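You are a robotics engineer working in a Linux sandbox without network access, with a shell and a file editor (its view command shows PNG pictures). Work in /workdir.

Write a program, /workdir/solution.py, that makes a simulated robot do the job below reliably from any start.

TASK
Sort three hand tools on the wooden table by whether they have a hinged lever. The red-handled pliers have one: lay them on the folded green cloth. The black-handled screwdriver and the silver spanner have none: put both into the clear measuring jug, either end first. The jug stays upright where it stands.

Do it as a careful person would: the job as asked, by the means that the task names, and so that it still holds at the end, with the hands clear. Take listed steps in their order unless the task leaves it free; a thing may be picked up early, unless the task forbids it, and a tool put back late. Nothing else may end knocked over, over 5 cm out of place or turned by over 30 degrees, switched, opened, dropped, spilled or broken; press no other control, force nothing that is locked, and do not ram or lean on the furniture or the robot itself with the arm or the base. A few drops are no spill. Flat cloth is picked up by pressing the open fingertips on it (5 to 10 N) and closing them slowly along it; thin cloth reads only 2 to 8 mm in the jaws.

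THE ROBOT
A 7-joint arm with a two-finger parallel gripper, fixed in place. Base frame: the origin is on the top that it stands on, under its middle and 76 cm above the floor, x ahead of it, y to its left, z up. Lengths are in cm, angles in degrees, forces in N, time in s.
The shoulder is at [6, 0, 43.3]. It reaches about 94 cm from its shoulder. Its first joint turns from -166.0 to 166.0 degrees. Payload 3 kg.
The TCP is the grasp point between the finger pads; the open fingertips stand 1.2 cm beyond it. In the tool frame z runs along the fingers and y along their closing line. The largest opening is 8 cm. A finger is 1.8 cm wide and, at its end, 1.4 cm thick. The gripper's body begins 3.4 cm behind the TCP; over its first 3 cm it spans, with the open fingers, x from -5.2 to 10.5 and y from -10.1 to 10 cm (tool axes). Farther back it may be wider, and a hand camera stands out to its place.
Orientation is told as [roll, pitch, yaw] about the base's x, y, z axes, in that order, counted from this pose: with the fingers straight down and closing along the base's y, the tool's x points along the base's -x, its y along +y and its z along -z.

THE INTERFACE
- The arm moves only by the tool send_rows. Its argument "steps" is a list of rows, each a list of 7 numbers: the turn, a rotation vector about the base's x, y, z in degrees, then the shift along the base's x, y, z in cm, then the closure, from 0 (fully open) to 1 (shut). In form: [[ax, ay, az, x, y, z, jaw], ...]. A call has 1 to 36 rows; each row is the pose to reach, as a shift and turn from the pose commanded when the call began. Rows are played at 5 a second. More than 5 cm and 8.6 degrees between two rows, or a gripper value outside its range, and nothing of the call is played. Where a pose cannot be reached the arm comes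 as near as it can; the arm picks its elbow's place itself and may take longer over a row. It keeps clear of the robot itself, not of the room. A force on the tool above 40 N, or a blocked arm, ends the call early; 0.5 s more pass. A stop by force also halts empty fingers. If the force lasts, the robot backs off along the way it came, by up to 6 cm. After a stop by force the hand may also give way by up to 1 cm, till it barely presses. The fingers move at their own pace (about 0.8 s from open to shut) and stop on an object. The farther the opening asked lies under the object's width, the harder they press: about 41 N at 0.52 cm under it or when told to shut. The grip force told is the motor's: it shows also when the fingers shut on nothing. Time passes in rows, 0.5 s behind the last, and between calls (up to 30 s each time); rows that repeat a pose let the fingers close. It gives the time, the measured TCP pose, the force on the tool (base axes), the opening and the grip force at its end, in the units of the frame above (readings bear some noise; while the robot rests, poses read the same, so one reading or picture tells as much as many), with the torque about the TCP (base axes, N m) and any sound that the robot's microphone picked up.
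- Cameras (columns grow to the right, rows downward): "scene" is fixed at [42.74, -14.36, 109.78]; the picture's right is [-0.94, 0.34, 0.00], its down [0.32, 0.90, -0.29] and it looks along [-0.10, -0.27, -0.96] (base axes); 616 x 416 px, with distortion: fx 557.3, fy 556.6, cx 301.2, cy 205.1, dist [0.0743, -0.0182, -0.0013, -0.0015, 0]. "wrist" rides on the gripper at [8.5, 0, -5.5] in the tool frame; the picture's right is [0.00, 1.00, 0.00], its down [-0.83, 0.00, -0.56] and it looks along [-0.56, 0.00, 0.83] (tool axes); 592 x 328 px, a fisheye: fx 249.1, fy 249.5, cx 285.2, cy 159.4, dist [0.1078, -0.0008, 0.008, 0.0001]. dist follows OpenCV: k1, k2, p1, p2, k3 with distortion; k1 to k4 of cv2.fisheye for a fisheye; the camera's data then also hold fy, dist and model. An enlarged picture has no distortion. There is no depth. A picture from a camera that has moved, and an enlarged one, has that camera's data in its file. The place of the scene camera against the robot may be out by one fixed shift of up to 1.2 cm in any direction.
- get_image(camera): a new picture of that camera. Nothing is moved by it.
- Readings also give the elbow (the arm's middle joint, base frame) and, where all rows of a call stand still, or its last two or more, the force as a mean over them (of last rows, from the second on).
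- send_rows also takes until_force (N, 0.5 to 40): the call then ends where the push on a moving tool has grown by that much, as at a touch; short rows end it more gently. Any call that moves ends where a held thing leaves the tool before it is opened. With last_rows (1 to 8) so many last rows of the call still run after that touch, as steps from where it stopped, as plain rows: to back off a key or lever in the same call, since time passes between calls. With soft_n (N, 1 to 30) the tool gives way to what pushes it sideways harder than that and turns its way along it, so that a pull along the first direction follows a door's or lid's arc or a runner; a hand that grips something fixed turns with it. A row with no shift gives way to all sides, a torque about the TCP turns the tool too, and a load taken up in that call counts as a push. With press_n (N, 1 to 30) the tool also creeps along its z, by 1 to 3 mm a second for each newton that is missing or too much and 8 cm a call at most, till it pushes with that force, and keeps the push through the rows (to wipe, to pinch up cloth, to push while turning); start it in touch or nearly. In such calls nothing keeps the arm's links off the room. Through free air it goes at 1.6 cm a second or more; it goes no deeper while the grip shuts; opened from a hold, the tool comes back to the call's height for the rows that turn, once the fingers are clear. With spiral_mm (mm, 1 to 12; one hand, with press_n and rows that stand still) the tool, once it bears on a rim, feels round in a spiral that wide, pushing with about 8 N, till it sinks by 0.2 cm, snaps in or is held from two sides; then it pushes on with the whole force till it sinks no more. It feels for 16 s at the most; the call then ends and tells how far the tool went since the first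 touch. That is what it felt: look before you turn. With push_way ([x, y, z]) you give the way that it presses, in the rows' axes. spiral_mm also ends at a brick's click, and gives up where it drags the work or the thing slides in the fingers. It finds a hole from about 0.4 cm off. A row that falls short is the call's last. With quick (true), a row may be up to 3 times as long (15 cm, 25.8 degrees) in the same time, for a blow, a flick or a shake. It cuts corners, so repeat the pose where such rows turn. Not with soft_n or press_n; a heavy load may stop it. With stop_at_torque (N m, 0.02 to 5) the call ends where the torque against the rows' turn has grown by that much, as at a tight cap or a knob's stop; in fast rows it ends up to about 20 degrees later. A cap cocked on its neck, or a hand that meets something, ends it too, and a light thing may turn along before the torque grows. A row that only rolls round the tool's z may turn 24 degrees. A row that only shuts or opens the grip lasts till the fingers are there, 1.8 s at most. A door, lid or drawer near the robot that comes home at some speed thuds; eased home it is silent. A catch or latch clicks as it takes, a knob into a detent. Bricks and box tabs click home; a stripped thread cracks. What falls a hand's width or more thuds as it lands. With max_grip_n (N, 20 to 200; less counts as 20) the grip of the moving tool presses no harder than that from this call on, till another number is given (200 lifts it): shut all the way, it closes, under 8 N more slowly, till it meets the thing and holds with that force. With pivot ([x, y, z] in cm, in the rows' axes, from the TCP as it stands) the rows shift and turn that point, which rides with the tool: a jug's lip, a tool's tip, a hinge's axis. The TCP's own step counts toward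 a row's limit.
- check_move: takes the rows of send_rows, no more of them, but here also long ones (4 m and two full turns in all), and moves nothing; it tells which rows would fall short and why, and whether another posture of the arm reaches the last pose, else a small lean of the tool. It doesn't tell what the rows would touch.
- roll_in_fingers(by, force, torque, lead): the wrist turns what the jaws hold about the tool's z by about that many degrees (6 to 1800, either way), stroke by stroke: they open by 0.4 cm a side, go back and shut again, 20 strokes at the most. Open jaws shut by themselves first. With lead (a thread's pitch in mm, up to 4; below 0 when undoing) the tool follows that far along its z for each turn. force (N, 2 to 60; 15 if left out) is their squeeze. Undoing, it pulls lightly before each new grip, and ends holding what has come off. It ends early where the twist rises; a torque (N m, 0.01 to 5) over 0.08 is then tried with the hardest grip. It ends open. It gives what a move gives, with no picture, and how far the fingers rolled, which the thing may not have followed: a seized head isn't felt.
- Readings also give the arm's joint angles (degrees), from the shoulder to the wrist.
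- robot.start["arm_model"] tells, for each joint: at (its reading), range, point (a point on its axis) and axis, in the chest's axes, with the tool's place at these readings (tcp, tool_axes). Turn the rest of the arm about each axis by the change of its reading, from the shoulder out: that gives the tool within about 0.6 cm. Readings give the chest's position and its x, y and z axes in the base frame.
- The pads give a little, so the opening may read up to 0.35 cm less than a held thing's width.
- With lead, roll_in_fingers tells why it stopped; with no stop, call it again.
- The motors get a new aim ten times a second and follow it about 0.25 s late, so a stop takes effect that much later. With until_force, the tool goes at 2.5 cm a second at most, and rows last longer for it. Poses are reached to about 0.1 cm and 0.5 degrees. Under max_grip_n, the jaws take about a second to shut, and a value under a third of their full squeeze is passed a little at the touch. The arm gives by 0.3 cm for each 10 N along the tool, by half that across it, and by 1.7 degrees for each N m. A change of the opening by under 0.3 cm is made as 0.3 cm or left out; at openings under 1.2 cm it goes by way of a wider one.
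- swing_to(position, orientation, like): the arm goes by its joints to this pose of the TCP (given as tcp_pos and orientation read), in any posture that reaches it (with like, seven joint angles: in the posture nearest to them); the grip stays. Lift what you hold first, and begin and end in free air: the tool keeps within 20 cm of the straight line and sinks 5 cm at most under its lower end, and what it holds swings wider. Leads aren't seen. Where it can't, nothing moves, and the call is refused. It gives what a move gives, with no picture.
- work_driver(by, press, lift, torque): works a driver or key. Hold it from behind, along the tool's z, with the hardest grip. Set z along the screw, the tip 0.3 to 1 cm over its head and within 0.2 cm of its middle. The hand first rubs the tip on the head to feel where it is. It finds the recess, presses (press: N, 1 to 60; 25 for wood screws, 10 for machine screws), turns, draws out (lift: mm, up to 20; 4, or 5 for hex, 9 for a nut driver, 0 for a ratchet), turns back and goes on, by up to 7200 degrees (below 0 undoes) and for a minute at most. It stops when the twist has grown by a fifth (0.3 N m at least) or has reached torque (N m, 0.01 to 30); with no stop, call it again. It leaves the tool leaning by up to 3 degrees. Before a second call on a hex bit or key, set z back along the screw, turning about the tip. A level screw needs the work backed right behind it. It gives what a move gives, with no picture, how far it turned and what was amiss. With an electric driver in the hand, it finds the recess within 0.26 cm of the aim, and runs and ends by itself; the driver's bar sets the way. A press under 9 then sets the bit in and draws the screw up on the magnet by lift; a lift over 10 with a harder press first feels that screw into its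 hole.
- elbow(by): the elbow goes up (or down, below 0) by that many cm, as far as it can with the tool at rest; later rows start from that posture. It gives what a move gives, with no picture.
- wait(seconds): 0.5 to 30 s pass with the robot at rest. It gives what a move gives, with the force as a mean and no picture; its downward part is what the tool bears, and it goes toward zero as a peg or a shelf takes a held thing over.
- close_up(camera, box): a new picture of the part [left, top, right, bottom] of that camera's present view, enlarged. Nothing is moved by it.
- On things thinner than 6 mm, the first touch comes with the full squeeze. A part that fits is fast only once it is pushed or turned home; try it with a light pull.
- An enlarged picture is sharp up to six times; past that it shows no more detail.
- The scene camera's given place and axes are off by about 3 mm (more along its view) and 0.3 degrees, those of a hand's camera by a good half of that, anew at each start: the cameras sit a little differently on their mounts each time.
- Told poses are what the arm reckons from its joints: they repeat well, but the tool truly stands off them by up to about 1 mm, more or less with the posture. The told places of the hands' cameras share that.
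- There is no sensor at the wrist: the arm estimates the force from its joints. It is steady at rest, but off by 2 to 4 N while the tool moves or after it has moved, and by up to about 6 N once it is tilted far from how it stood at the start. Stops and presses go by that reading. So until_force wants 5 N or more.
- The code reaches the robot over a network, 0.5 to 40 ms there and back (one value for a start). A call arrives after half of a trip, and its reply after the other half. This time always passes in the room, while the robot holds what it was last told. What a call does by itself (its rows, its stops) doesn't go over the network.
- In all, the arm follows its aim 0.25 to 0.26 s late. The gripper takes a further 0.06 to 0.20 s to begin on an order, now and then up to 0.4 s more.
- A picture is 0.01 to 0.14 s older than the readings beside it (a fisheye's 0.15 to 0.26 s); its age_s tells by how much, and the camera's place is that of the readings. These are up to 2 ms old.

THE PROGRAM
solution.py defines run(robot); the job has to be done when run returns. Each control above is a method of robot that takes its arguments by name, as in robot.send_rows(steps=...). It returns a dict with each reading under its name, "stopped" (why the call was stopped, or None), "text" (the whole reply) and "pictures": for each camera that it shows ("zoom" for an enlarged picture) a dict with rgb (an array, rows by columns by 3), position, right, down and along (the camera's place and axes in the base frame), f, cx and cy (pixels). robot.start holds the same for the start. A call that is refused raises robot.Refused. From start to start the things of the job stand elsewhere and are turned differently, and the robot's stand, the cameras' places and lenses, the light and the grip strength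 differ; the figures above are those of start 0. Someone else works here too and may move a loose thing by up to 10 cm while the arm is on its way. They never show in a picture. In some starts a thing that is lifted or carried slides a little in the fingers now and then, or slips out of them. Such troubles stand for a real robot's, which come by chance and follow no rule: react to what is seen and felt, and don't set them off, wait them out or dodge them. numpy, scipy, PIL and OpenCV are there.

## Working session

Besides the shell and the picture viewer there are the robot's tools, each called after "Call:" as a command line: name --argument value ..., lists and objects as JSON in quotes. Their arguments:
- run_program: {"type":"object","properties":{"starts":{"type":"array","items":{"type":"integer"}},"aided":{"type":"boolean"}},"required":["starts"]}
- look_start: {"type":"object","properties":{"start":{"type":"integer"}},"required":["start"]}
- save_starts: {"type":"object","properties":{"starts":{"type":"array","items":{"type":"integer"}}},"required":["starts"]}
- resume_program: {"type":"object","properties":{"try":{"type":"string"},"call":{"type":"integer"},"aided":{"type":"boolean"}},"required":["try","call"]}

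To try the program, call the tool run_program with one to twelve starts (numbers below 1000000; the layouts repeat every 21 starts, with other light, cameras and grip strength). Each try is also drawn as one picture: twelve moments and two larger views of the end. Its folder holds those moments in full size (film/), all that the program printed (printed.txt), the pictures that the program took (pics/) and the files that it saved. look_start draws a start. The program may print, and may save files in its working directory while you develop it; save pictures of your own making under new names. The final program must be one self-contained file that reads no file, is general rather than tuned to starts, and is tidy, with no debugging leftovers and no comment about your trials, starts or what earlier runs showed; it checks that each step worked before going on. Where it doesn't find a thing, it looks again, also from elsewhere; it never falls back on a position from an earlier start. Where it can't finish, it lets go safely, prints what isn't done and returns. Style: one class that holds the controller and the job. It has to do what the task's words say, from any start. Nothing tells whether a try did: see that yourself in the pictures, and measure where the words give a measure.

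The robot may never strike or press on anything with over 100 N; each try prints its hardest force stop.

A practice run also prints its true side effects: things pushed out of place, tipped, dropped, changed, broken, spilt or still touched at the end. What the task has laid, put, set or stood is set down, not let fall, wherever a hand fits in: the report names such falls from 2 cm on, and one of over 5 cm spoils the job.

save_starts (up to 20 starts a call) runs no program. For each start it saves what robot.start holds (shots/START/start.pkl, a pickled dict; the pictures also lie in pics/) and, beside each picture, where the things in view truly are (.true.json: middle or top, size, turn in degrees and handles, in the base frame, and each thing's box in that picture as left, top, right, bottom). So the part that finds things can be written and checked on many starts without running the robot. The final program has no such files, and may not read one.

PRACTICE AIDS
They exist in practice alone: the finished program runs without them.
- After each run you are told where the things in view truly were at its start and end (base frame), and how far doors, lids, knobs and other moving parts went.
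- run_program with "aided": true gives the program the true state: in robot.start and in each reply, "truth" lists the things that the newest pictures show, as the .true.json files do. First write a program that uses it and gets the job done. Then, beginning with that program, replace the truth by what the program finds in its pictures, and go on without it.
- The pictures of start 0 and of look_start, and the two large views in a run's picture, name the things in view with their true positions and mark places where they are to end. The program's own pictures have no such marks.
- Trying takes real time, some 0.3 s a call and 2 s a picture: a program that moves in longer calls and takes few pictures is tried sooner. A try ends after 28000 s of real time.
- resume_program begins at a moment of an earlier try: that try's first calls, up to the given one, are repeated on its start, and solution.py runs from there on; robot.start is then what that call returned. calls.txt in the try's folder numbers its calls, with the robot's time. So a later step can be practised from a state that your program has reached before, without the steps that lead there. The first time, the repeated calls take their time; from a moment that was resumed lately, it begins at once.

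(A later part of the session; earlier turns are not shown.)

Call:
run_program --starts '[62,44,35,25,32,10]' --aided true

```text
start 62: the program ran to its end; ended at 575 s after 410 calls; force stops 0; side effects: none; picture: runs/024_start62/film.png
truly, at the start (base frame, cm): pliers middle [86.1, -24.7, 0.8], turned -93.0 degrees; folded cleaning cloth middle [67.1, -52.1, 1.0], turned -178.0 degrees; cross-head screwdriver middle [44.0, -27.3, 1.4], turned 12.0 degrees; measuring jug middle [71.4, 24.3, 7.3], turned 13.0 degrees; spanner middle [65.1, 3.1, 0.4], turned -87.0 degrees; filter basket catch middle [19.1, -22.8, 16.1], turned to 0.0 degrees (shut 90.0, open 0.0); ball bearing middle [54.6, -3.5, 0.8], turned 90.0 degrees; ball bearing middle [51.0, 0.4, 0.8], turned 90.0 degrees; yellow parts tray middle [53.0, 0.0, 1.1], turned 90.0 degrees; filter basket lid middle [19.8, -31.6, 16.5], turned to 10.8 degrees (shut 0.0, open 120.0); spare wheel middle [41.5, 1.5, 0.9], turned 90.0 degrees; ball bearing middle [54.4, 3.6, 0.8], turned 90.0 degrees; cleaner cable plug middle [33.0, 8.3, 1.5], turned -2.0 degrees; pan-head screw middle [50.9, 12.7, 0.9], turned 80.0 degrees; bagged ball bearing middle [48.4, -38.4, 0.5], turned 129.0 degrees; filter basket middle [20.0, -31.3, 7.9], turned 90.0 degrees
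truly, at the end (base frame, cm): pliers middle [67.5, -51.2, 2.8], turned 137.0 degrees; folded cleaning cloth middle [67.1, -52.1, 1.0], turned -178.0 degrees; cross-head screwdriver middle [70.3, 24.2, 8.5], turned -100.0 degrees; measuring jug middle [71.4, 24.3, 7.3], turned 13.0 degrees; spanner middle [72.7, 25.5, 8.7], turned -145.0 degrees; track link middle [56.3, -52.3, 1.4], turned to -0.0 degrees (shut 0.0, open 50.0); track link middle [54.2, -49.2, 1.4], turned to -0.0 degrees (shut 0.0, open 50.0); track link middle [56.6, -56.4, 1.4], turned to -0.0 degrees (shut 0.0, open 50.0); track link middle [50.8, -49.0, 1.4], turned to 0.0 degrees (shut 0.0, open 50.0); track link middle [56.4, -60.5, 1.4], turned to -0.0 degrees (shut 0.0, open 50.0); track link middle [48.9, -52.1, 1.4], turned to 0.0 degrees (shut 0.0, open 50.0); track link middle [47.1, -50.6, 1.4], turned to 0.0 degrees (shut 0.0, open 50.0); track link middle [56.3, -64.6, 1.4], turned to -0.0 degrees (shut 0.0, open 50.0); track link middle [48.7, -56.2, 1.4], turned to 0.0 degrees (shut 0.0, open 50.0); bagged ball bearing middle [48.4, -41.0, 0.5], turned 110.0 degrees; track link middle [47.4, -54.8, 1.4], turned to 0.0 degrees (shut 0.0, open 50.0)
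truly, parts that move: filter basket catch turns from 90 (shut) to 0 (open) degrees: 0 at the start, 0 to 0 on the way, 0 at the end; filter basket lid turns from 0 (shut) to 120 (open) degrees: 10.8 at the start, 10.8 to 10.8 on the way, 10.8 at the end; track link turns from 0 (shut) to 50 (open) degrees: -0 at the start, -0 to -0 on the way, -0 at the end; track link turns from 0 (shut) to 50 (open) degrees: -0 at the start, -0 to -0 on the way, -0 at the end; track link turns from 0 (shut) to 50 (open) degrees: -0 at the start, -0 to -0 on the way, -0 at the end; track link turns from 0 (shut) to 50 (open) degrees: -0 at the start, -0 to -0 on the way, -0 at the end; track link turns from 0 (shut) to 50 (open) degrees: 0 at the start, 0 to 0 on the way, 0 at the end; track link turns from 0 (shut) to 50 (open) degrees: 0 at the start, 0 to 0 on the way, 0 at the end
410 Starting this step afresh: the pliers slipped out of the fingers.
457 Starting this step afresh: the pliers slipped out of the fingers.
506 Starting this step afresh: the pliers slipped out of the fingers.
  575 end ['pliers', 'screwdriver', 'spanner'] real 594

start 44: the program ran to its end; ended at 335 s after 235 calls; force stops 0; side effects: none; picture: runs/024_start44/film.png
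truly, at the start (base frame, cm): pliers middle [55.5, 19.9, 0.8], turned -69.0 degrees; folded cleaning cloth middle [31.4, -0.7, 1.0], turned -122.0 degrees; cross-head screwdriver middle [66.7, 51.7, 1.4], turned 84.0 degrees; measuring jug middle [79.8, 2.8, 7.3], turned 175.0 degrees; spanner middle [56.2, -4.1, 0.4], turned -8.0 degrees
truly, at the end (base frame, cm): pliers middle [31.3, 0.1, 2.8], turned -167.0 degrees; folded cleaning cloth middle [31.4, -0.7, 1.0], turned -121.0 degrees; cross-head screwdriver middle [80.9, 3.0, 8.5], turned -80.0 degrees; measuring jug middle [79.8, 2.8, 7.3], turned 175.0 degrees; spanner middle [82.7, 5.2, 8.6], turned -113.0 degrees; ball bearing middle [76.5, 20.4, 0.8], turned 0.0 degrees; yellow parts tray middle [80.0, 22.0, 1.1], turned 0.0 degrees; ball bearing middle [83.6, 20.6, 0.8], turned 0.0 degrees; ball bearing middle [80.4, 24.0, 0.8], turned 0.0 degrees; pan-head screw middle [92.5, 19.5, 0.9], turned 8.0 degrees
truly, parts that move: track link turns from 0 (shut) to 50 (open) degrees: -0 at the start, -0 to -0 on the way, -0 at the end; track link turns from 0 (shut) to 50 (open) degrees: -0 at the start, -0 to -0 on the way, -0 at the end; track link turns from 0 (shut) to 50 (open) degrees: -0 at the start, -0 to -0 on the way, -0 at the end; track link turns from 0 (shut) to 50 (open) degrees: 0 at the start, 0 to 0 on the way, 0 at the end; track link turns from 0 (shut) to 50 (open) degrees: -0 at the start, -0 to -0 on the way, -0 at the end; track link turns from 0 (shut) to 50 (open) degrees: 0 at the start, 0 to 0 on the way, 0 at the end; track link turns from 0 (shut) to 50 (open) degrees: 0 at the start, 0 to 0 on the way, 0 at the end; filter basket catch turns from 90 (shut) to 0 (open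) degrees: 0 at the start, 0 to 0 on the way, 0 at the end
  335 end ['pliers', 'screwdriver', 'spanner'] real 397

start 35: the program ran to its end; ended at 753 s after 527 calls; force stops 0; side effects: jug was pushed out of place; picture: runs/024_start35/film.png
truly, at the start (base frame, cm): pliers middle [43.3, 35.1, 0.8], turned -48.0 degrees; folded cleaning cloth middle [24.5, 20.4, 1.0], turned 123.0 degrees; cross-head screwdriver middle [24.8, 65.0, 1.4], turned 148.0 degrees; measuring jug middle [52.4, 56.9, 7.3], turned -72.0 degrees; spanner middle [43.1, 47.4, 0.4], turned 135.0 degrees; filter basket lid middle [-4.8, 73.3, 16.5], turned to 10.8 degrees (shut 0.0, open 120.0); track link middle [2.0, 44.3, 1.4], turned to 0.0 degrees (shut 0.0, open 50.0); track link middle [-0.5, 46.5, 1.4], turned to 0.0 degrees (shut 0.0, open 50.0); front right wheel middle [-11.8, 59.1, 7.5], turned to -0.0 degrees (shut 0.0, open 360.0); track link middle [1.1, 40.6, 1.4], turned to 0.0 degrees (shut 0.0, open 50.0); track link middle [4.8, 39.1, 1.4], turned to 0.0 degrees (shut 0.0, open 50.0); track link middle [1.2, 38.2, 1.4], turned to 0.0 degrees (shut 0.0, open 50.0); pump seal screw middle [-21.0, 43.0, 10.6], turned to 0.0 degrees (shut 0.0, open 720.0); bagged ball bearing middle [8.8, 46.4, 0.5], turned 65.0 degrees; bagged ball bearing middle [7.7, 48.7, 0.5], turned 45.0 degrees; track link middle [7.1, 36.5, 1.4], turned to -0.0 degrees (shut 0.0, open 50.0)
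truly, at the end (base frame, cm): pliers middle [23.6, 21.0, 2.8], turned -117.0 degrees; folded cleaning cloth middle [24.5, 20.4, 1.0], turned 123.0 degrees; cross-head screwdriver middle [54.3, 64.7, 8.2], turned -91.0 degrees; measuring jug middle [54.1, 62.6, 7.3], turned -92.0 degrees; spanner middle [52.9, 63.4, 8.9], turned -147.0 degrees
truly, parts that move: filter basket lid turns from 0 (shut) to 120 (open) degrees: 10.8 at the start, 10.8 to 10.8 on the way, 10.8 at the end; track link turns from 0 (shut) to 50 (open) degrees: 0 at the start, 0 to 0 on the way, 0 at the end; track link turns from 0 (shut) to 50 (open) degrees: 0 at the start, 0 to 0 on the way, 0 at the end; front right wheel turns from 0 (shut) to 360 (open) degrees: -0 at the start, -0 to -0 on the way, -0 at the end; track link turns from 0 (shut) to 50 (open) degrees: 0 at the start, 0 to 0 on the way, 0 at the end; track link turns from 0 (shut) to 50 (open) degrees: 0 at the start, 0 to 0 on the way, 0 at the end; track link turns from 0 (shut) to 50 (open) degrees: 0 at the start, 0 to 0 on the way, 0 at the end; pump seal screw turns from 0 (shut) to 720 (open) degrees: 0 at the start, 0 to 0 on the way, 0 at the end
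334 Starting this step afresh: the spanner could not be set down at the jug.
450 Starting this step afresh: the spanner could not be set down at the jug.
567 Starting this step afresh: the spanner could not be set down at the jug.
  753 end ['pliers', 'screwdriver'] real 851

start 25: the program ran to its end; ended at 294 s after 197 calls; force stops 0; side effects: none; picture: runs/024_start25/film.png
truly, at the start (base frame, cm): pliers middle [39.0, -29.5, 0.8], turned 31.0 degrees; folded cleaning cloth middle [23.5, -20.5, 1.0], turned 55.0 degrees; cross-head screwdriver middle [81.9, -13.5, 1.4], turned 35.0 degrees; measuring jug middle [71.5, -64.0, 7.3], turned -66.0 degrees; spanner middle [43.4, -54.2, 0.4], turned -160.0 degrees; right hood latch middle [64.6, 20.2, 34.6], turned to 0.0 degrees (shut 90.0, open 0.0); filter basket lid middle [76.8, 1.2, 16.5], turned to 10.8 degrees (shut 0.0, open 120.0); front right wheel middle [62.7, 8.3, 7.5], turned to -0.0 degrees (shut 0.0, open 360.0); pump grille middle [52.5, 23.6, 15.6], turned -45.0 degrees; pump seal screw middle [46.6, 17.5, 10.6], turned to 0.0 degrees (shut 0.0, open 720.0); pump impeller middle [52.5, 23.6, 13.8], turned to 0.0 degrees (shut 0.0, open 360.0); track link middle [50.0, -3.0, 1.4], turned to 0.0 degrees (shut 0.0, open 50.0); front right guide roller middle [59.5, 5.3, 2.8], turned to -0.0 degrees (shut 0.0, open 360.0); track link middle [48.9, 0.8, 1.4], turned to -0.0 degrees (shut 0.0, open 50.0); cleaner hood middle [59.7, 30.8, 23.8], turned to 80.0 degrees (shut 0.0, open 100.0); track link middle [47.8, -5.6, 1.4], turned to 0.0 degrees (shut 0.0, open 50.0)
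truly, at the end (base frame, cm): pliers middle [22.9, -20.6, 2.8], turned -85.0 degrees; folded cleaning cloth middle [23.5, -20.5, 1.0], turned 55.0 degrees; cross-head screwdriver middle [71.2, -62.7, 8.5], turned 110.0 degrees; measuring jug middle [71.5, -63.9, 7.3], turned -66.0 degrees; spanner middle [69.7, -65.1, 8.6], turned 60.0 degrees; ball bearing middle [72.1, -43.2, 0.8], turned -45.0 degrees; yellow parts tray middle [75.7, -44.5, 1.1], turned -45.0 degrees; ball bearing middle [77.2, -48.1, 0.8], turned -45.0 degrees; ball bearing middle [77.4, -43.4, 0.8], turned -45.0 degrees; pan-head screw middle [82.8, -55.1, 0.9], turned -37.0 degrees; pan-head screw middle [86.1, -52.0, 0.9], turned -55.0 degrees; spare wheel middle [84.9, -37.5, 0.9], turned -45.0 degrees; red parts tray middle [86.6, -55.5, 1.1], turned -45.0 degrees
truly, parts that move: right hood latch turns from 90 (shut) to 0 (open) degrees: 0 at the start, 0 to 0 on the way, 0 at the end; filter basket lid turns from 0 (shut) to 120 (open) degrees: 10.8 at the start, 10.8 to 10.8 on the way, 10.8 at the end; front right wheel turns from 0 (shut) to 360 (open) degrees: -0 at the start, -0 to -0 on the way, -0 at the end; pump seal screw turns from 0 (shut) to 720 (open) degrees: 0 at the start, 0 to 0 on the way, 0 at the end; pump impeller turns from 0 (shut) to 360 (open) degrees: 0 at the start, 0 to 0 on the way, 0 at the end; track link turns from 0 (shut) to 50 (open) degrees: 0 at the start, 0 to 0 on the way, 0 at the end; front right guide roller turns from 0 (shut) to 360 (open) degrees: -0 at the start, -0 to -0 on the way, -0 at the end; track link turns from 0 (shut) to 50 (open) degrees: -0 at the start, -0 to -0 on the way, -0 at the end
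  294 end ['pliers', 'screwdriver', 'spanner'] real 350

start 32: the program ran to its end; ended at 830 s after 610 calls; force stops 0; side effects: none; picture: runs/024_start32/film.png
truly, at the start (base frame, cm): pliers middle [66.3, 19.1, 0.8], turned -71.0 degrees; folded cleaning cloth middle [28.6, -2.7, 1.0], turned 68.0 degrees; cross-head screwdriver middle [78.2, 31.2, 1.4], turned -87.0 degrees; measuring jug middle [99.2, -0.8, 7.3], turned -24.0 degrees; spanner middle [77.0, -2.0, 0.4], turned -158.0 degrees
truly, at the end (base frame, cm): pliers middle [28.6, -1.4, 2.8], turned -157.0 degrees; folded cleaning cloth middle [28.7, -2.7, 1.0], turned 68.0 degrees; cross-head screwdriver middle [64.8, 14.8, 1.4], turned -120.0 degrees; measuring jug middle [99.2, -0.8, 7.3], turned -24.0 degrees; spanner middle [95.7, -2.6, 8.7], turned 62.0 degrees; bagged ball bearing middle [51.6, 26.6, 0.5], turned 39.0 degrees; bagged ball bearing middle [49.0, 26.6, 0.5], turned 20.0 degrees; track link middle [40.8, 20.8, 1.4], turned to -0.0 degrees (shut 0.0, open 50.0); bagged ball bearing middle [49.9, 29.0, 0.5], turned 0.0 degrees
truly, parts that move: track link turns from 0 (shut) to 50 (open) degrees: -0 at the start, -0 to -0 on the way, -0 at the end; track link turns from 0 (shut) to 50 (open) degrees: -0 at the start, -0 to -0 on the way, -0 at the end; track link turns from 0 (shut) to 50 (open) degrees: -0 at the start, -0 to -0 on the way, -0 at the end; track link turns from 0 (shut) to 50 (open) degrees: -0 at the start, -0 to -0 on the way, -0 at the end; track link turns from 0 (shut) to 50 (open) degrees: -0 at the start, -0 to -0 on the way, -0 at the end; track link turns from 0 (shut) to 50 (open) degrees: 0 at the start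, 0 to 0 on the way, 0 at the end; track link turns from 0 (shut) to 50 (open) degrees: 0 at the start, 0 to 0 on the way, 0 at the end; track link turns from 0 (shut) to 50 (open) degrees: 0 at the start, 0 to 0 on the way, 0 at the end
121 Starting this step afresh: the pliers slipped out of the fingers.
  830 end ['pliers', 'spanner'] real 851

start 10: the program ran to its end; ended at 711 s after 592 calls; force stops 0; side effects: none; picture: runs/024_start10/film.png
truly, at the start (base frame, cm): pliers middle [38.1, 50.8, 0.8], turned -75.0 degrees; folded cleaning cloth middle [22.3, 20.4, 1.0], turned 141.0 degrees; cross-head screwdriver middle [27.8, 74.1, 1.4], turned 4.0 degrees; measuring jug middle [70.2, 66.6, 7.3], turned 54.0 degrees; spanner middle [47.0, 61.3, 0.4], turned -68.0 degrees
truly, at the end (base frame, cm): pliers middle [38.1, 50.8, 0.8], turned -75.0 degrees; folded cleaning cloth middle [22.3, 20.4, 1.0], turned 141.0 degrees; cross-head screwdriver middle [55.5, 34.9, 1.4], turned -98.0 degrees; measuring jug middle [70.2, 66.6, 7.3], turned 54.0 degrees; spanner middle [50.0, 34.9, 0.4], turned -119.0 degrees
truly, parts that move: track link turns from 0 (shut) to 50 (open) degrees: -0 at the start, -0 to -0 on the way, -0 at the end; track link turns from 0 (shut) to 50 (open) degrees: -0 at the start, -0 to -0 on the way, -0 at the end; track link turns from 0 (shut) to 50 (open) degrees: -0 at the start, -0 to -0 on the way, -0 at the end; track link turns from 0 (shut) to 50 (open) degrees: -0 at the start, -0 to -0 on the way, -0 at the end; track link turns from 0 (shut) to 50 (open) degrees: -0 at the start, -0 to -0 on the way, -0 at the end; track link turns from 0 (shut) to 50 (open) degrees: 0 at the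 start, 0 to 0 on the way, 0 at the end; track link turns from 0 (shut) to 50 (open) degrees: 0 at the start, 0 to 0 on the way, 0 at the end; track link turns from 0 (shut) to 50 (open) degrees: 0 at the start, 0 to 0 on the way, 0 at the end
204 Starting this step afresh: the fingers did not get the spanner.
712 Not done: the pliers could not be brought to the cloth.
712 Not done: the spanner could not be brought to the jug.
712 Not done: the screwdriver could not be brought to the jug.
  712 end [] real 724
```

```bash
cd /workdir; ls; ls dev; wc -l src/*.py; ls -d tries/* runs/* 2>/dev/null | tail -20; cat dev/lg.sh
```

```text
dev
pics
runs
shots
solution.py
start0
build.sh
common.py
ed.py
lg.sh
load.py
m0.png
m12.png
m18.png
m6.png
montage.py
p_collect.py
p_dev.py
p_grip.py
p_ik.py
p_reach.py
probe_lib.py
solution_019.py
src
src_old
src_v2
t_al.py
t_arm.py
t_arm2.py
t_cal.py
t_close.py
t_conf.py
t_crop.py
t_dbg.py
t_det.py
t_det0.py
t_detw.py
t_fing.py
t_handle.py
t_hold.py
t_ik.py
t_jug.py
t_lay.py
t_lean.py
t_lean2.py
t_map.py
t_plan.py
t_room.py
t_scan.py
t_shape.py
t_show.py
t_sp.py
t_stereo.py
t_tone.py
t_v.py
t_why.py
t_wood.py
v.png
v2.png
runs/019_start13
runs/019_start9
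runs/020_start0
runs/021_start11
runs/021_start13
runs/021_start15
runs/021_start20
runs/022_start15
runs/023_start14
runs/023_start16
runs/023_start23
runs/023_start3
runs/023_start41
runs/023_start7
runs/024_start10
runs/024_start25
runs/024_start32
runs/024_start35
runs/024_start44
runs/024_start62
#!/bin/bash
# condensed log
grep -v "straighten\|survey .* True\|inhand\|plan .*-> 0\|  open [1-9]" /workdir/runs/$1/dev.txt | sed 's/Starting this step afresh/AFRESH/; s/ q \[.*//; s/  */ /g' | cut -c1-${2:-150}wc: 'src/*.py': No such file or directory
```

```bash
cd /workdir; cat src/10_head.py src/20_vision.py
```

```text
cat: src/10_head.py: No such file or directory
cat: src/20_vision.py: No such file or directory
```

```bash
cd /workdir; cat src/25_detect.py
```

```text
cat: src/25_detect.py: No such file or directory
```

```bash
cd /workdir; cat src/30_class.py
```

```text
cat: src/30_class.py: No such file or directory
```

```bash
cd /workdir; cat src/40_plan.py
```

```text
cat: src/40_plan.py: No such file or directory
```

```bash
cd /workdir; cat src/50_job.py; cat dev/p_dev.py
```

```text
def run(robot):
    import pickle, traceback, warnings, time, builtins
    warnings.simplefilter('ignore')
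    NAMES={'pliers':'pliers','folded cleaning cloth':'cloth','cross-head screwdriver':'screwdriver','measuring jug':'jug','spanner':'spanner'}
    LOG=[];TR={};lines=[];LIMIT=850
    class Abort(Exception): pass
    def tp(n,t):
        c=np.array(t['centre']);u=heading(t['yaw'])[:2];v=np.array([-u[1],u[0]])
        return np.r_[c[:2]+{'jug':-1.4*u,'pliers':.8*v}.get(n,0),t['yaw']]
    def say(*a): lines.append(f'{s.reading.get("time_s",0):5.0f} '+' '.join(str(x) for x in a))
    def err(self,name,view):
        T=LOG[view['id']]['T']
        if name in T and name in self.things and 'yaw' in T[name]:
            t=tp(name,T[name]);d=self.things[name]-t;return np.r_[((d*[1,1,0])@turn(UP,t[2]))[:2],0 if name=='jug' else wrap(d[2],90 if name=='cloth' else 360)].round(2)
        return ''
    def pr(*a): say('PRINT',*a);builtins.print(round(s.reading.get('time_s',0)),*a)
    globals()['print']=pr
    po=polish;SC=[0]
    def po2(*a,**k):
        r=po(*a,**k)
        if k: SC[0]=round(float(r[1]),2)
        return r
    ca=candidates;CS=[0]
    def ca2(*a):
        r=ca(*a);CS[0]=round(float(r[0][0]),2) if r else 0;return r
    globals().update(polish=po2,candidates=ca2)
    lt=leaning_tool
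    def lt2(views,name,jug):
        view=views[0];r=lt(views,name,jug);T=LOG[view['id']]['T']
        say('  leaning',name,'#%d'%view['id'],round(float(r[0]),2),'mid',(r[1][5]+jug*[1,1,0]).round(1),'true',T.get(name,{}).get('centre'));return r
    globals()['leaning_tool']=lt2
    class Dev(ToolSorter):
        def picture(self,camera):
            if time.time()-t0>LIMIT: raise Abort
            v=super().picture(camera)
            T={NAMES[t['name']]:t for t in self.last.get('truth',[]) if t['name'] in NAMES}
            for n,t in T.items():
                if n in TR and n not in self.touched and np.linalg.norm(np.subtract(t['centre'],TR[n]['centre']))>.4: say('  TRUTH moved',n,TR[n]['centre'],TR[n].get('yaw'),'->',t['centre'],t.get('yaw'))
                if not(self.held and self.held.name==n): self.touched.discard(n)
            TR.update(T)
            if self.held and self.held.name in T:
                p,R=self.measured_pose();h=self.held
                say('  inhand',h.name,'#%d'%len(LOG),(((np.array(T[h.name]['centre'])-p)@R-h.position)@h.axes-[0,-.8*(h.name=='pliers'),SIZES[h.name][2]/2]).round(1),'gap',self.reading['finger_gap'])
            v['id']=len(LOG);LOG.append(dict(cal=1,view={k:x for k,x in v.items() if k not in('colour','tone')},camera=camera,T=T,gap=self.reading['finger_gap'],pose=self.measured_pose(),held=self.held and tuple(self.held),things=dict(self.things),handle=self.handle_yaw,t=self.reading.get('time_s'),stack=[f.name for f in traceback.extract_stack()[-9:-1] if f.name!='g'],q=self.joints))
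            return v
        def spot(self,name,view,*a,**k):
            old=self.things.get(name);r=super().spot(name,view,*a,**k)
            if not k or r and not is_near(self.things[name],old,1.5,400): say('  spot',name,'#%d'%view['id'],r,CS[0],err(self,name,view))
            return r
        def confirm(self,name,view):
            r=super().confirm(name,view);say('  confirm',name,'#%d'%view['id'],r,SC[0],CS[0],err(self,name,view));return r
        def moved_things(self,names):
            r=super().moved_things(names)
            for n in r: say('  SCAN moved',n,'#%d'%(len(LOG)-1),self.things[n].round(),self.alarms[-1].round())
            return r
        def glide(self,p,a,then=()):
            q=self.joints;r=super().glide(p,a,then)
            if not r: say('  GLIDE failed',q.round(),'to',p.round(),[f.name for f in traceback.extract_stack()[-5:-1] if f.name!='g'],self.chk[:110])
            return r
        def playable(self,*a):
            self.chk='-';return super().playable(*a)
        def follow(self,*a,**k):
            if self.held: self.touched.add(self.held.name)
            r=super().follow(*a,**k)
            if not r: say('  FOLLOW short',(self.reading['stopped'] or '')[:60],self.position.round(1),'goal',np.reshape(a[0],(-1,3))[-1].round(1),'F',self.reading['ft_force'],[f.name for f in traceback.extract_stack()[-4:-1] if f.name!='g'])
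            return r
        def set_opening(self,o):
            g=super().set_opening(o);say('  open',round(o,1),(self.reading['stopped'] or '')[:20],'gap',g,self.position.round(1),'tilt',round(np.degrees(np.arccos(min(1,-self.axes[2,2])))),'q',self.joints.round());return g
        def release(self):
            n=super().release();say('  release',n,self.things[n].round(1),'z',self.position[2].round(1));return n
    def wrapm(n):
        f=getattr(ToolSorter,n)
        def g(self,*a,**k):
            r=f(self,*a,**k)
            x=len(r) if isinstance(r,list) else r
            if n in('check_hold','lower'): x=np.round(r,2)
            if n=='straighten_arm': x=self.joints.round()
            if n=='plan' and r: x=(x,round(float(r[0][1].cost),1))
            if n=='survey' and a[0]=='jug': x=(x,self.handle_yaw,TR.get('jug',{}).get('yaw'))
            if n not in('hover_over','park') or not r: say(n,*[y for y in a if isinstance(y,str)],'->',x)
            return r
        setattr(Dev,n,g)
    for n in ('survey','plan','straighten_arm','hover_over','park','in_place','check_hold','slide','lower'):
        if hasattr(ToolSorter,n): wrapm(n)
    class R:
        def __getattr__(_,k):
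            f=getattr(robot,k)
            if k in('get_image','close_up'):
                def g(**kw): s.last=f(**kw);return s.last
                return g
            if k=='check_move':
                def g(**kw):
                    try: r=f(**kw)
                    except robot.Refused as e: s.chk='REF '+str(e);raise
                    s.chk=r['text'];return r
                return g
            return f
    s=Dev(R());s.touched=set();s.chk='';t0=time.time();np.set_printoptions(suppress=True,linewidth=200)
    try: s.run()
    except Abort: say('ABORT')
    except Exception: say(traceback.format_exc());builtins.print(traceback.format_exc()[-500:])
    say('end',sorted(s.done));builtins.print(lines[-1],'real',round(time.time()-t0))
    open('dev.txt','w').write('\n'.join(lines)+'\n');pickle.dump(LOG,open('log.pkl','wb'))cat: src/50_job.py: No such file or directory
```

```bash
cd /workdir/dev; wc -l src/*.py; cat src/10_head.py src/20_vision.py
```

```text
  202 src/10_head.py
  101 src/20_vision.py
  248 src/25_detect.py
  456 src/30_class.py
  183 src/40_plan.py
  345 src/50_job.py
 1535 total
"""Lay the pliers on the green cloth; put the spanner and the screwdriver into the jug.

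Lengths are in cm and angles in degrees. A thing's pose is (x, y, yaw) on the table, a hand pose
is a position and a rotation matrix whose columns are the tool's axes, all in the base frame.
"""
import itertools
from collections import namedtuple

import cv2
import numpy as np
from scipy import ndimage
from scipy.spatial.transform import Rotation

UP = np.array([0.0, 0.0, 1.0])
FINGERS_DOWN = np.diag([-1.0, 1.0, -1.0])
MAX_OPENING = 8.0
LOOK_HEIGHT = 10.0
TOUCH = 8.0
MAX_STEPS = 30
# How far round the middle of the scene camera's picture things are looked for.
SEARCH_REACH = 70

# The hand as boxes (low corner, high corner) in the tool frame; fingers from their pad's face.
HAND_BOXES = [((-2.1, -10.2, -10.5), (2.1, 10.2, -3.4)), ((-5.2, -1.7, -11.0), (-2.1, 1.7, -4.6)),
              ((7.5, -1.5, -8.4), (9.6, 1.5, -4.8)), ((9.6, -1.5, -7.8), (11.0, 1.5, -6.2)),
              ((2.1, -0.6, -10.0), (7.5, 0.6, -7.0)),
              ((-4.5, -4.5, -18.0), (4.5, 4.5, -10.5)), ((0.0, -9.0, -15.5), (8.5, 0.0, -11.0))]
FINGER_BOXES = [((-0.9, 0.0, -0.8), (0.9, 1.4, 1.2)), ((-1.05, 0.4, -3.4), (1.05, 2.6, -0.8))]
# The robot's stand (plate, post) as boxes in the base frame.
STAND_BOXES = [((-20.0, -13.2, 6.0), (15.2, 21.7, 10.0)), ((-19.0, 13.0, 10.0), (-13.0, 19.0, 150.0))]

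JUG_HEIGHT, JUG_RIM, JUG_FOOT, JUG_FLOOR = 14.5, 5.95, 5.0, 0.4
JUG_SPOUT, JUG_HANDLE, JUG_HANDLE_TOP = 7.3, 10.1, 13.6
# Half length, half width and height of the things that lie flat.
SIZES = {"pliers": (8.6, 2.55, 1.6), "screwdriver": (9.45, 1.55, 2.75),
         "spanner": (8.65, 1.45, 0.9), "cloth": (8.05, 8.4, 2.1)}

# How a surface differs from the table: weights on brightness, red/green and green/blue.
RED, GREEN, BLACK, STEEL = (0, 2.5, 0), (0, -3.0, 0), (-2.0, 0, 0), (0, -10.0, -10.0)
# The parts of each thing: look, height and the left half of the outline, with the outside on
# its left. A thing's x axis points to the pliers' nose, the driver's tip, the spanner's open end.
OUTLINES = {
    "pliers": [(RED, 1.0, [(1.5, 0.75), (-2, 1.25), (-5, 1.48), (-8.6, 1.5), (-8.6, 2.55), (-5, 2.68),
                           (-2, 2.47), (1.5, 2.15), (1.5, 0.75)]),
               (STEEL, 1.0, [(3.2, 1.2), (6.8, 1.2), (8.6, 0.6), (8.6, 0)])],
    "screwdriver": [(BLACK, 1.5, [(-9.45, 0), (-9.45, 1.35), (-3, 1.55), (-0.6, 0.95), (1.3, 1.2), (1.3, 0.5)]),
                    (STEEL, 1.4, [(2, 0.25), (9.2, 0.25)])],
    "spanner": [(STEEL, 0.7, [(-8.65, 0), (-8.35, 0.73), (-7.6, 1.03), (-6.7, 0.58), (-2, 0.55)]),
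                (STEEL, 0.5, [(-2, 0.55), (3, 0.62), (5.9, 0.85)]),
                (STEEL, 0.5, [(5.9, 0.85), (6.6, 1.35), (7.4, 1.47), (8.4, 1.0)])],
    "cloth": [(GREEN, 1.5, [(-8, 0), (-8, 8.2), (8, 8.2), (8, 0)])]}

# Where the pliers' hinge is; their halves may lie spread by an angle about it.
HINGE = 4.6
# The middle of the dark hole in the spanner's ring.
RING = np.array([-7.6, 0.0, 0.8])
# A point of each thing that shows the look of its first part.
ANCHORS = {"pliers": (-4, 2, 0), "screwdriver": (-5, 0, 0), "spanner": (0, 0, 0), "cloth": (0, 0, 0)}
TOOLS = ("pliers", "spanner", "screwdriver")

# Grips across a tool as (x, width there, cost): near its balance point to carry it "flat", at
# one end to hold it "upright", and wherever the fingers can get at it to "slide" it on the table.
GRIPS = {
    "flat": {"pliers": [(0.6, 4.9, 0.0), (-1.2, 5.1, 0.5), (-3.0, 5.3, 1.2)],
             "screwdriver": [(-4.0, 3.1, 0.0), (-6.0, 3.1, 0.3), (-8.0, 3.0, 0.9)],
             "spanner": [(0.3, 1.2, 0.0), (-1.0, 1.15, 0.8), (1.6, 1.25, 0.8)]},
    "upright": {"screwdriver": [(-6.6, 3.1, 0.0), (-7.6, 3.1, 0.2)],
                "spanner": [(-7.6, 2.05, 0.0)]},
    "slide": {"pliers": [(6.0, 2.4, 0.0), (-7.0, 5.2, 0.0)],
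              "screwdriver": [(-8.0, 3.0, 0.0), (-4.0, 3.1, 0.0), (0.0, 2.1, 0.2), (4.0, 0.55, 0.5),
                              (7.5, 0.55, 0.7)],
              "spanner": [(-7.6, 2.05, 0.0), (-4.0, 1.15, 0.0), (4.0, 1.4, 0.0), (7.2, 2.9, 0.2)]}}
# Where there is no room to grip a tool, the fingertips rake it sideways: (x, y of the side that they
# push on, opening). The pliers can also be hooked between their handles.
RAKES = {"pliers": [(-0.5, 2.45, 2.0), (-6.5, -1.5, 0.0)], "screwdriver": [(-3.0, 1.55, 3.0)],
         "spanner": [(0.0, 0.7, 5.0)]}
GOALS = {"pliers": "cloth", "spanner": "jug", "screwdriver": "jug"}
FINAL_USE = {"pliers": "flat", "spanner": "upright", "screwdriver": "upright"}
# The score from which a thing counts as seen: anywhere, from near where it is expected, and in the jug.
SURE = {"pliers": 0.62, "screwdriver": 0.6, "spanner": 0.58, "cloth": 0.5, "jug": 0.55}
SURE_NEAR = {"pliers": 0.55, "screwdriver": 0.45, "spanner": 0.27, "cloth": 0.42, "jug": 0.36}
SURE_IN_JUG = {"screwdriver": 0.55, "spanner": 0.15}

# The grid on which the clutter is mapped: its low corner and its cells of 1 cm.
GRID_LOW, GRID_SHAPE = np.array([-30.0, -110.0, 0.0]), (150, 220, 48)

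# A tool in the hand: its frame in the hand's, its width in the grip, the opening that frees it and,
# if it is only raked, the one way in its own frame that it can be pushed.
Hold = namedtuple("Hold", "name position axes width opening push", defaults=[None])
# A hand pose at the work, and the points through which the TCP leaves it.
Move = namedtuple("Move", "cost position axes way")


def unit(v):
    v = np.asarray(v, float)
    return v / (np.linalg.norm(v, axis=-1, keepdims=True) + 1e-12)


def heading(yaw):
    """The level unit vector(s) at a yaw."""
    a = np.radians(yaw)
    return np.stack([np.cos(a), np.sin(a), np.zeros_like(a)], -1)


def bearing(v):
    return np.degrees(np.arctan2(v[..., 1], v[..., 0]))


def wrap(angle, period=360.0):
    return (angle + period / 2) % period - period / 2


def turn(axis, angle):
    """Rotation matrices about an axis, one for each angle."""
    vectors = np.radians(np.asarray(angle, float))[..., None] * np.asarray(axis, float)
    return Rotation.from_rotvec(vectors.reshape(-1, 3)).as_matrix().reshape(vectors.shape + (3,))


def aim(yaw, tilt):
    """Hand axes with the camera behind the fingers as seen along yaw, the fingers tilted ahead."""
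    return turn(UP, yaw) @ turn([0, -1, 0], tilt) @ FINGERS_DOWN


def yaw_and_swing(axes):
    """Hand axes as the yaw of the upright hand and the rotation vector that then tilts it."""
    fingers = axes[..., 2]
    swing = unit(np.cross(fingers, UP)) * np.arccos(np.clip(-fingers[..., 2:], -1, 1))
    return bearing(Rotation.from_rotvec(-swing).apply(-axes[..., 0])), swing


def placed(points, position, axes):
    """Local points (m, 3) in the base frame, for any stack of frames."""
    return points @ np.swapaxes(axes, -1, -2) + np.asarray(position)[..., None, :]


def frame_of(pose):
    """Position and axes of poses on the table."""
    pose = np.asarray(pose, float)
    return pose[..., :3] * [1, 1, 0], turn(UP, pose[..., 2])


def spread_out(points, spreads):
    """Points (m, 3) of the shut pliers, for each angle by which they are spread."""
    sideways = np.sign(points[:, 1:2]) * np.abs(points[:, :1] - HINGE) * [0, 1, 0]
    return points + np.tan(np.radians(spreads) / 2)[..., None, None] * sideways


def combinations(*values):
    """One flat array for each list of values, so that every combination occurs once."""
    return [a.ravel() for a in np.meshgrid(*values, indexing="ij")]


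def box_skin(low, high, spacing):
    ticks = [np.linspace(a, b, int(np.ceil((b - a) / spacing)) + 1) for a, b in zip(low, high)]
    points = np.stack(combinations(*ticks), -1)
    return points[(np.isclose(points, low) | np.isclose(points, high)).any(1)]


def box_distance(points, low, high):
    """Distance of points from a box; below zero inside it."""
    beyond = [np.maximum(a - values, values - b) for a, b, values in zip(low, high, np.moveaxis(points, -1, 0))]
    return np.sqrt(sum(np.maximum(part, 0) ** 2 for part in beyond)) + np.minimum(np.max(beyond, 0), 0)


def tool_points(name):
    length, width, height = SIZES[name]
    return box_skin((-length, -width, 0), (length, width, height), 2.0)


def hand_boxes(opening):
    boxes = list(HAND_BOXES)
    for (x0, y0, z0), (x1, y1, z1) in FINGER_BOXES:
        boxes.append(((x0, y0 + opening / 2, z0), (x1, y1 + opening / 2, z1)))
        boxes.append(((x0, -y1 - opening / 2, z0), (x1, -y0 - opening / 2, z1)))
    return boxes


def hand_points(opening, spacing=2.0):
    return np.vstack([box_skin(low, high, spacing) for low, high in hand_boxes(opening)])


def project(view, points):
    """Pixel places (..., 2) of points in a picture; far outside for those that it cannot show."""
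    offsets = np.float32(points - view["position"])
    x, y, z = np.tensordot(np.float32([view["right"], view["down"], view["along"]]), offsets, (1, -1))
    k = [float(value) for value in view.get("dist", ())]
    if view.get("model") == "fisheye":
        r = np.hypot(x, y) + 1e-9
        t = np.arctan2(r, z)
        gain = t * np.polyval(np.float32([*k[3::-1], 1.0]), t * t) / r
        a, b, shown = x * gain, y * gain, t < 1.0
    else:
        a, b = x / np.maximum(z, 1e-3), y / np.maximum(z, 1e-3)
        r2 = a * a + b * b
        shown = r2 < 3.0
        if k:
            r2 = np.minimum(r2, 3.0)
            gain = 1 + r2 * (k[0] + r2 * (k[1] + r2 * k[4]))
            a, b = (a * gain + 2 * k[2] * a * b + k[3] * (r2 + 2 * a * a),
                    b * gain + 2 * k[3] * a * b + k[2] * (r2 + 2 * b * b))
    pixels = np.stack([view["cx"] + view["f"] * a, view["cy"] + view.get("fy", view["f"]) * b], -1)
    return np.where(shown[..., None], pixels, -1000.0).astype(np.float32)


def sample(image, pixels):
    """An image's values at pixel places (..., 2); NaN outside of it."""
    flat = pixels.reshape(-1, 2)
    rows = np.resize(flat, (len(flat) // 1024 + 1, 1024, 2))
    values = cv2.remap(image, rows, None, cv2.INTER_LINEAR, borderValue=(np.nan,) * 4)
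    return values.reshape(-1, *image.shape[2:])[:len(flat)].reshape(pixels.shape[:-1] + image.shape[2:])


def silhouette(view, bodies):
    """The pixels that convex bodies, each given by points on it, cover or nearly cover."""
    covered = np.zeros(view["rgb"].shape[:2], np.uint8)
    for points in bodies:
        pixels = project(view, points)
        pixels = pixels[pixels[:, 0] > -1000]
        if len(pixels):
            cv2.fillConvexPoly(covered, cv2.convexHull(pixels.astype(np.int32)), 1)
    return cv2.dilate(covered, np.ones((9, 9))) > 0


def camera_error(view, position, axes, gap):
    """How far the wrist camera sits below its told place, going by the dark fingertips; NaN if in doubt."""
    edge = np.stack(combinations([0.75], np.outer([-1, 1], gap / 2 + np.arange(0.15, 0.8, 0.1)), [1.08]), -1)
    errors = np.arange(-0.7, 0.7, 0.02)
    inside, outside = (sample(view["colour"], project(view, placed(
        edge + way * UP, position - errors[:, None] * view["down"], axes))).mean(-1) for way in (-0.07, 0.07))
    scores = np.tanh(outside - inside).mean(1)
    return errors[scores.argmax()] if scores.max() > 0.35 else np.nan


def table_grid(centre, reach, step):
    """Points on the table (rows along y, columns along x) within a square round a centre."""
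    ticks = np.arange(-reach, reach + step / 2, step)
    x, y = np.meshgrid(centre[0] + ticks, centre[1] + ticks)
    return np.stack([x, y, np.zeros_like(x)], -1)


def along_rays(view, ground, height):
    """Where the rays from a camera to points of the table's plane pass a height."""
    return ground + (view["position"] - ground) * (np.asarray(height)[..., None] / view["position"][2])


def surface_heights(views, ground, step):
    """The height at which each ray of the first view meets something, by a plane sweep.

    The floor reads as below zero; NaN stands where the views do not overlap.
    """
    levels = np.concatenate([[-76.0], np.arange(0, 0.6 * views[0]["position"][2])])
    window = int(2.2 / step) | 1
    first = sample(views[0]["colour"], project(views[0], ground))
    exposures = [np.nanmedian(sample(view["colour"], project(view, ground)) - first) for view in views[1:]]
    costs = []
    for level in levels:
        points = along_rays(views[0], ground, level)
        total, weight = 0.0, 0.0
        for view, exposure in zip(views[1:], exposures):
            change = sample(view["colour"], project(view, points)) - first - exposure
            shown = np.isfinite(change[..., 0]).astype(np.float32)
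            change = np.nan_to_num(change).astype(np.float32)
            drift = np.clip(cv2.blur(change, (2 * window + 1,) * 2), -0.08, 0.08)
            total = total + np.minimum(np.abs(change - drift).mean(-1), 0.25) * shown
            weight = weight + shown
        share = cv2.blur(weight, (window, window))
        near = cv2.blur(total, (window, window)) / (share + 1e-6)
        wide = cv2.blur(total, (3 * window,) * 2) / (cv2.blur(weight, (3 * window,) * 2) + 1e-6)
        costs.append(np.where(share > 0.8, (near + 0.25 * wide + 0.006) * (1.4 - 0.2 * share), np.nan))
    costs = np.array(costs)
    known = np.isfinite(costs[1])
    handicap = np.where(levels < 0, 1.15, 1 + 0.06 * np.minimum(levels, 4) + 0.015 * levels)
    heights = levels[(np.nan_to_num(costs, nan=9.0) * handicap[:, None, None]).argmin(0)]
    return np.where(known, ndimage.median_filter(heights, window), np.nan)


def tones(colour):
    """Log colours as brightness, red against green and green against blue, less those of the table.

    The table has the commonest of the greyish-brown tones.
    """
    tone = colour @ np.array([[0.3, 1, 0], [0.5, -1, 1], [0.2, 0, -1]], np.float32)
    table, some = np.array([4.95, 0.09, 0.125], np.float32), tone[::2, ::2].reshape(-1, 3)
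    for spread in ((0.55, 0.11, 0.11), (0.4, 0.07, 0.08)):
        near = some[(np.abs(some - table) < spread).all(-1)]
        table = np.median(near, axis=0) if len(near) else table
    return tone - table


def wooden(tone):
    """Where a picture shows the smooth table or the yellower floor."""
    shown = np.isfinite(tone[..., 0])
    change = np.nan_to_num(tone)
    light, red, yellow = np.moveaxis(cv2.GaussianBlur(change, (0, 0), 0.8), -1, 0)
    white = light - 2 * red - 2 * yellow > 0.4
    coloured = ((light < -0.45) | (yellow < -0.09) | (yellow > 0.5)
                | (np.abs(red - 0.25 * np.maximum(yellow, 0)) > 0.085))
    levels = np.uint8(np.clip(128 + 100 * change[..., 0], 0, 255))
    speckled = cv2.blur(np.float32(cv2.absdiff(levels, cv2.medianBlur(levels, 9)) > 7), (11, 11)) > 0.4
    other = cv2.morphologyEx(np.uint8(coloured | speckled), cv2.MORPH_OPEN, np.ones((3, 3)))
    other = cv2.morphologyEx(other | white, cv2.MORPH_CLOSE, np.ones((9, 9))) > 0
    labels, _ = ndimage.label(~other & shown)
    return (labels > 0) & (np.bincount(labels.ravel())[labels] > 2500)
```

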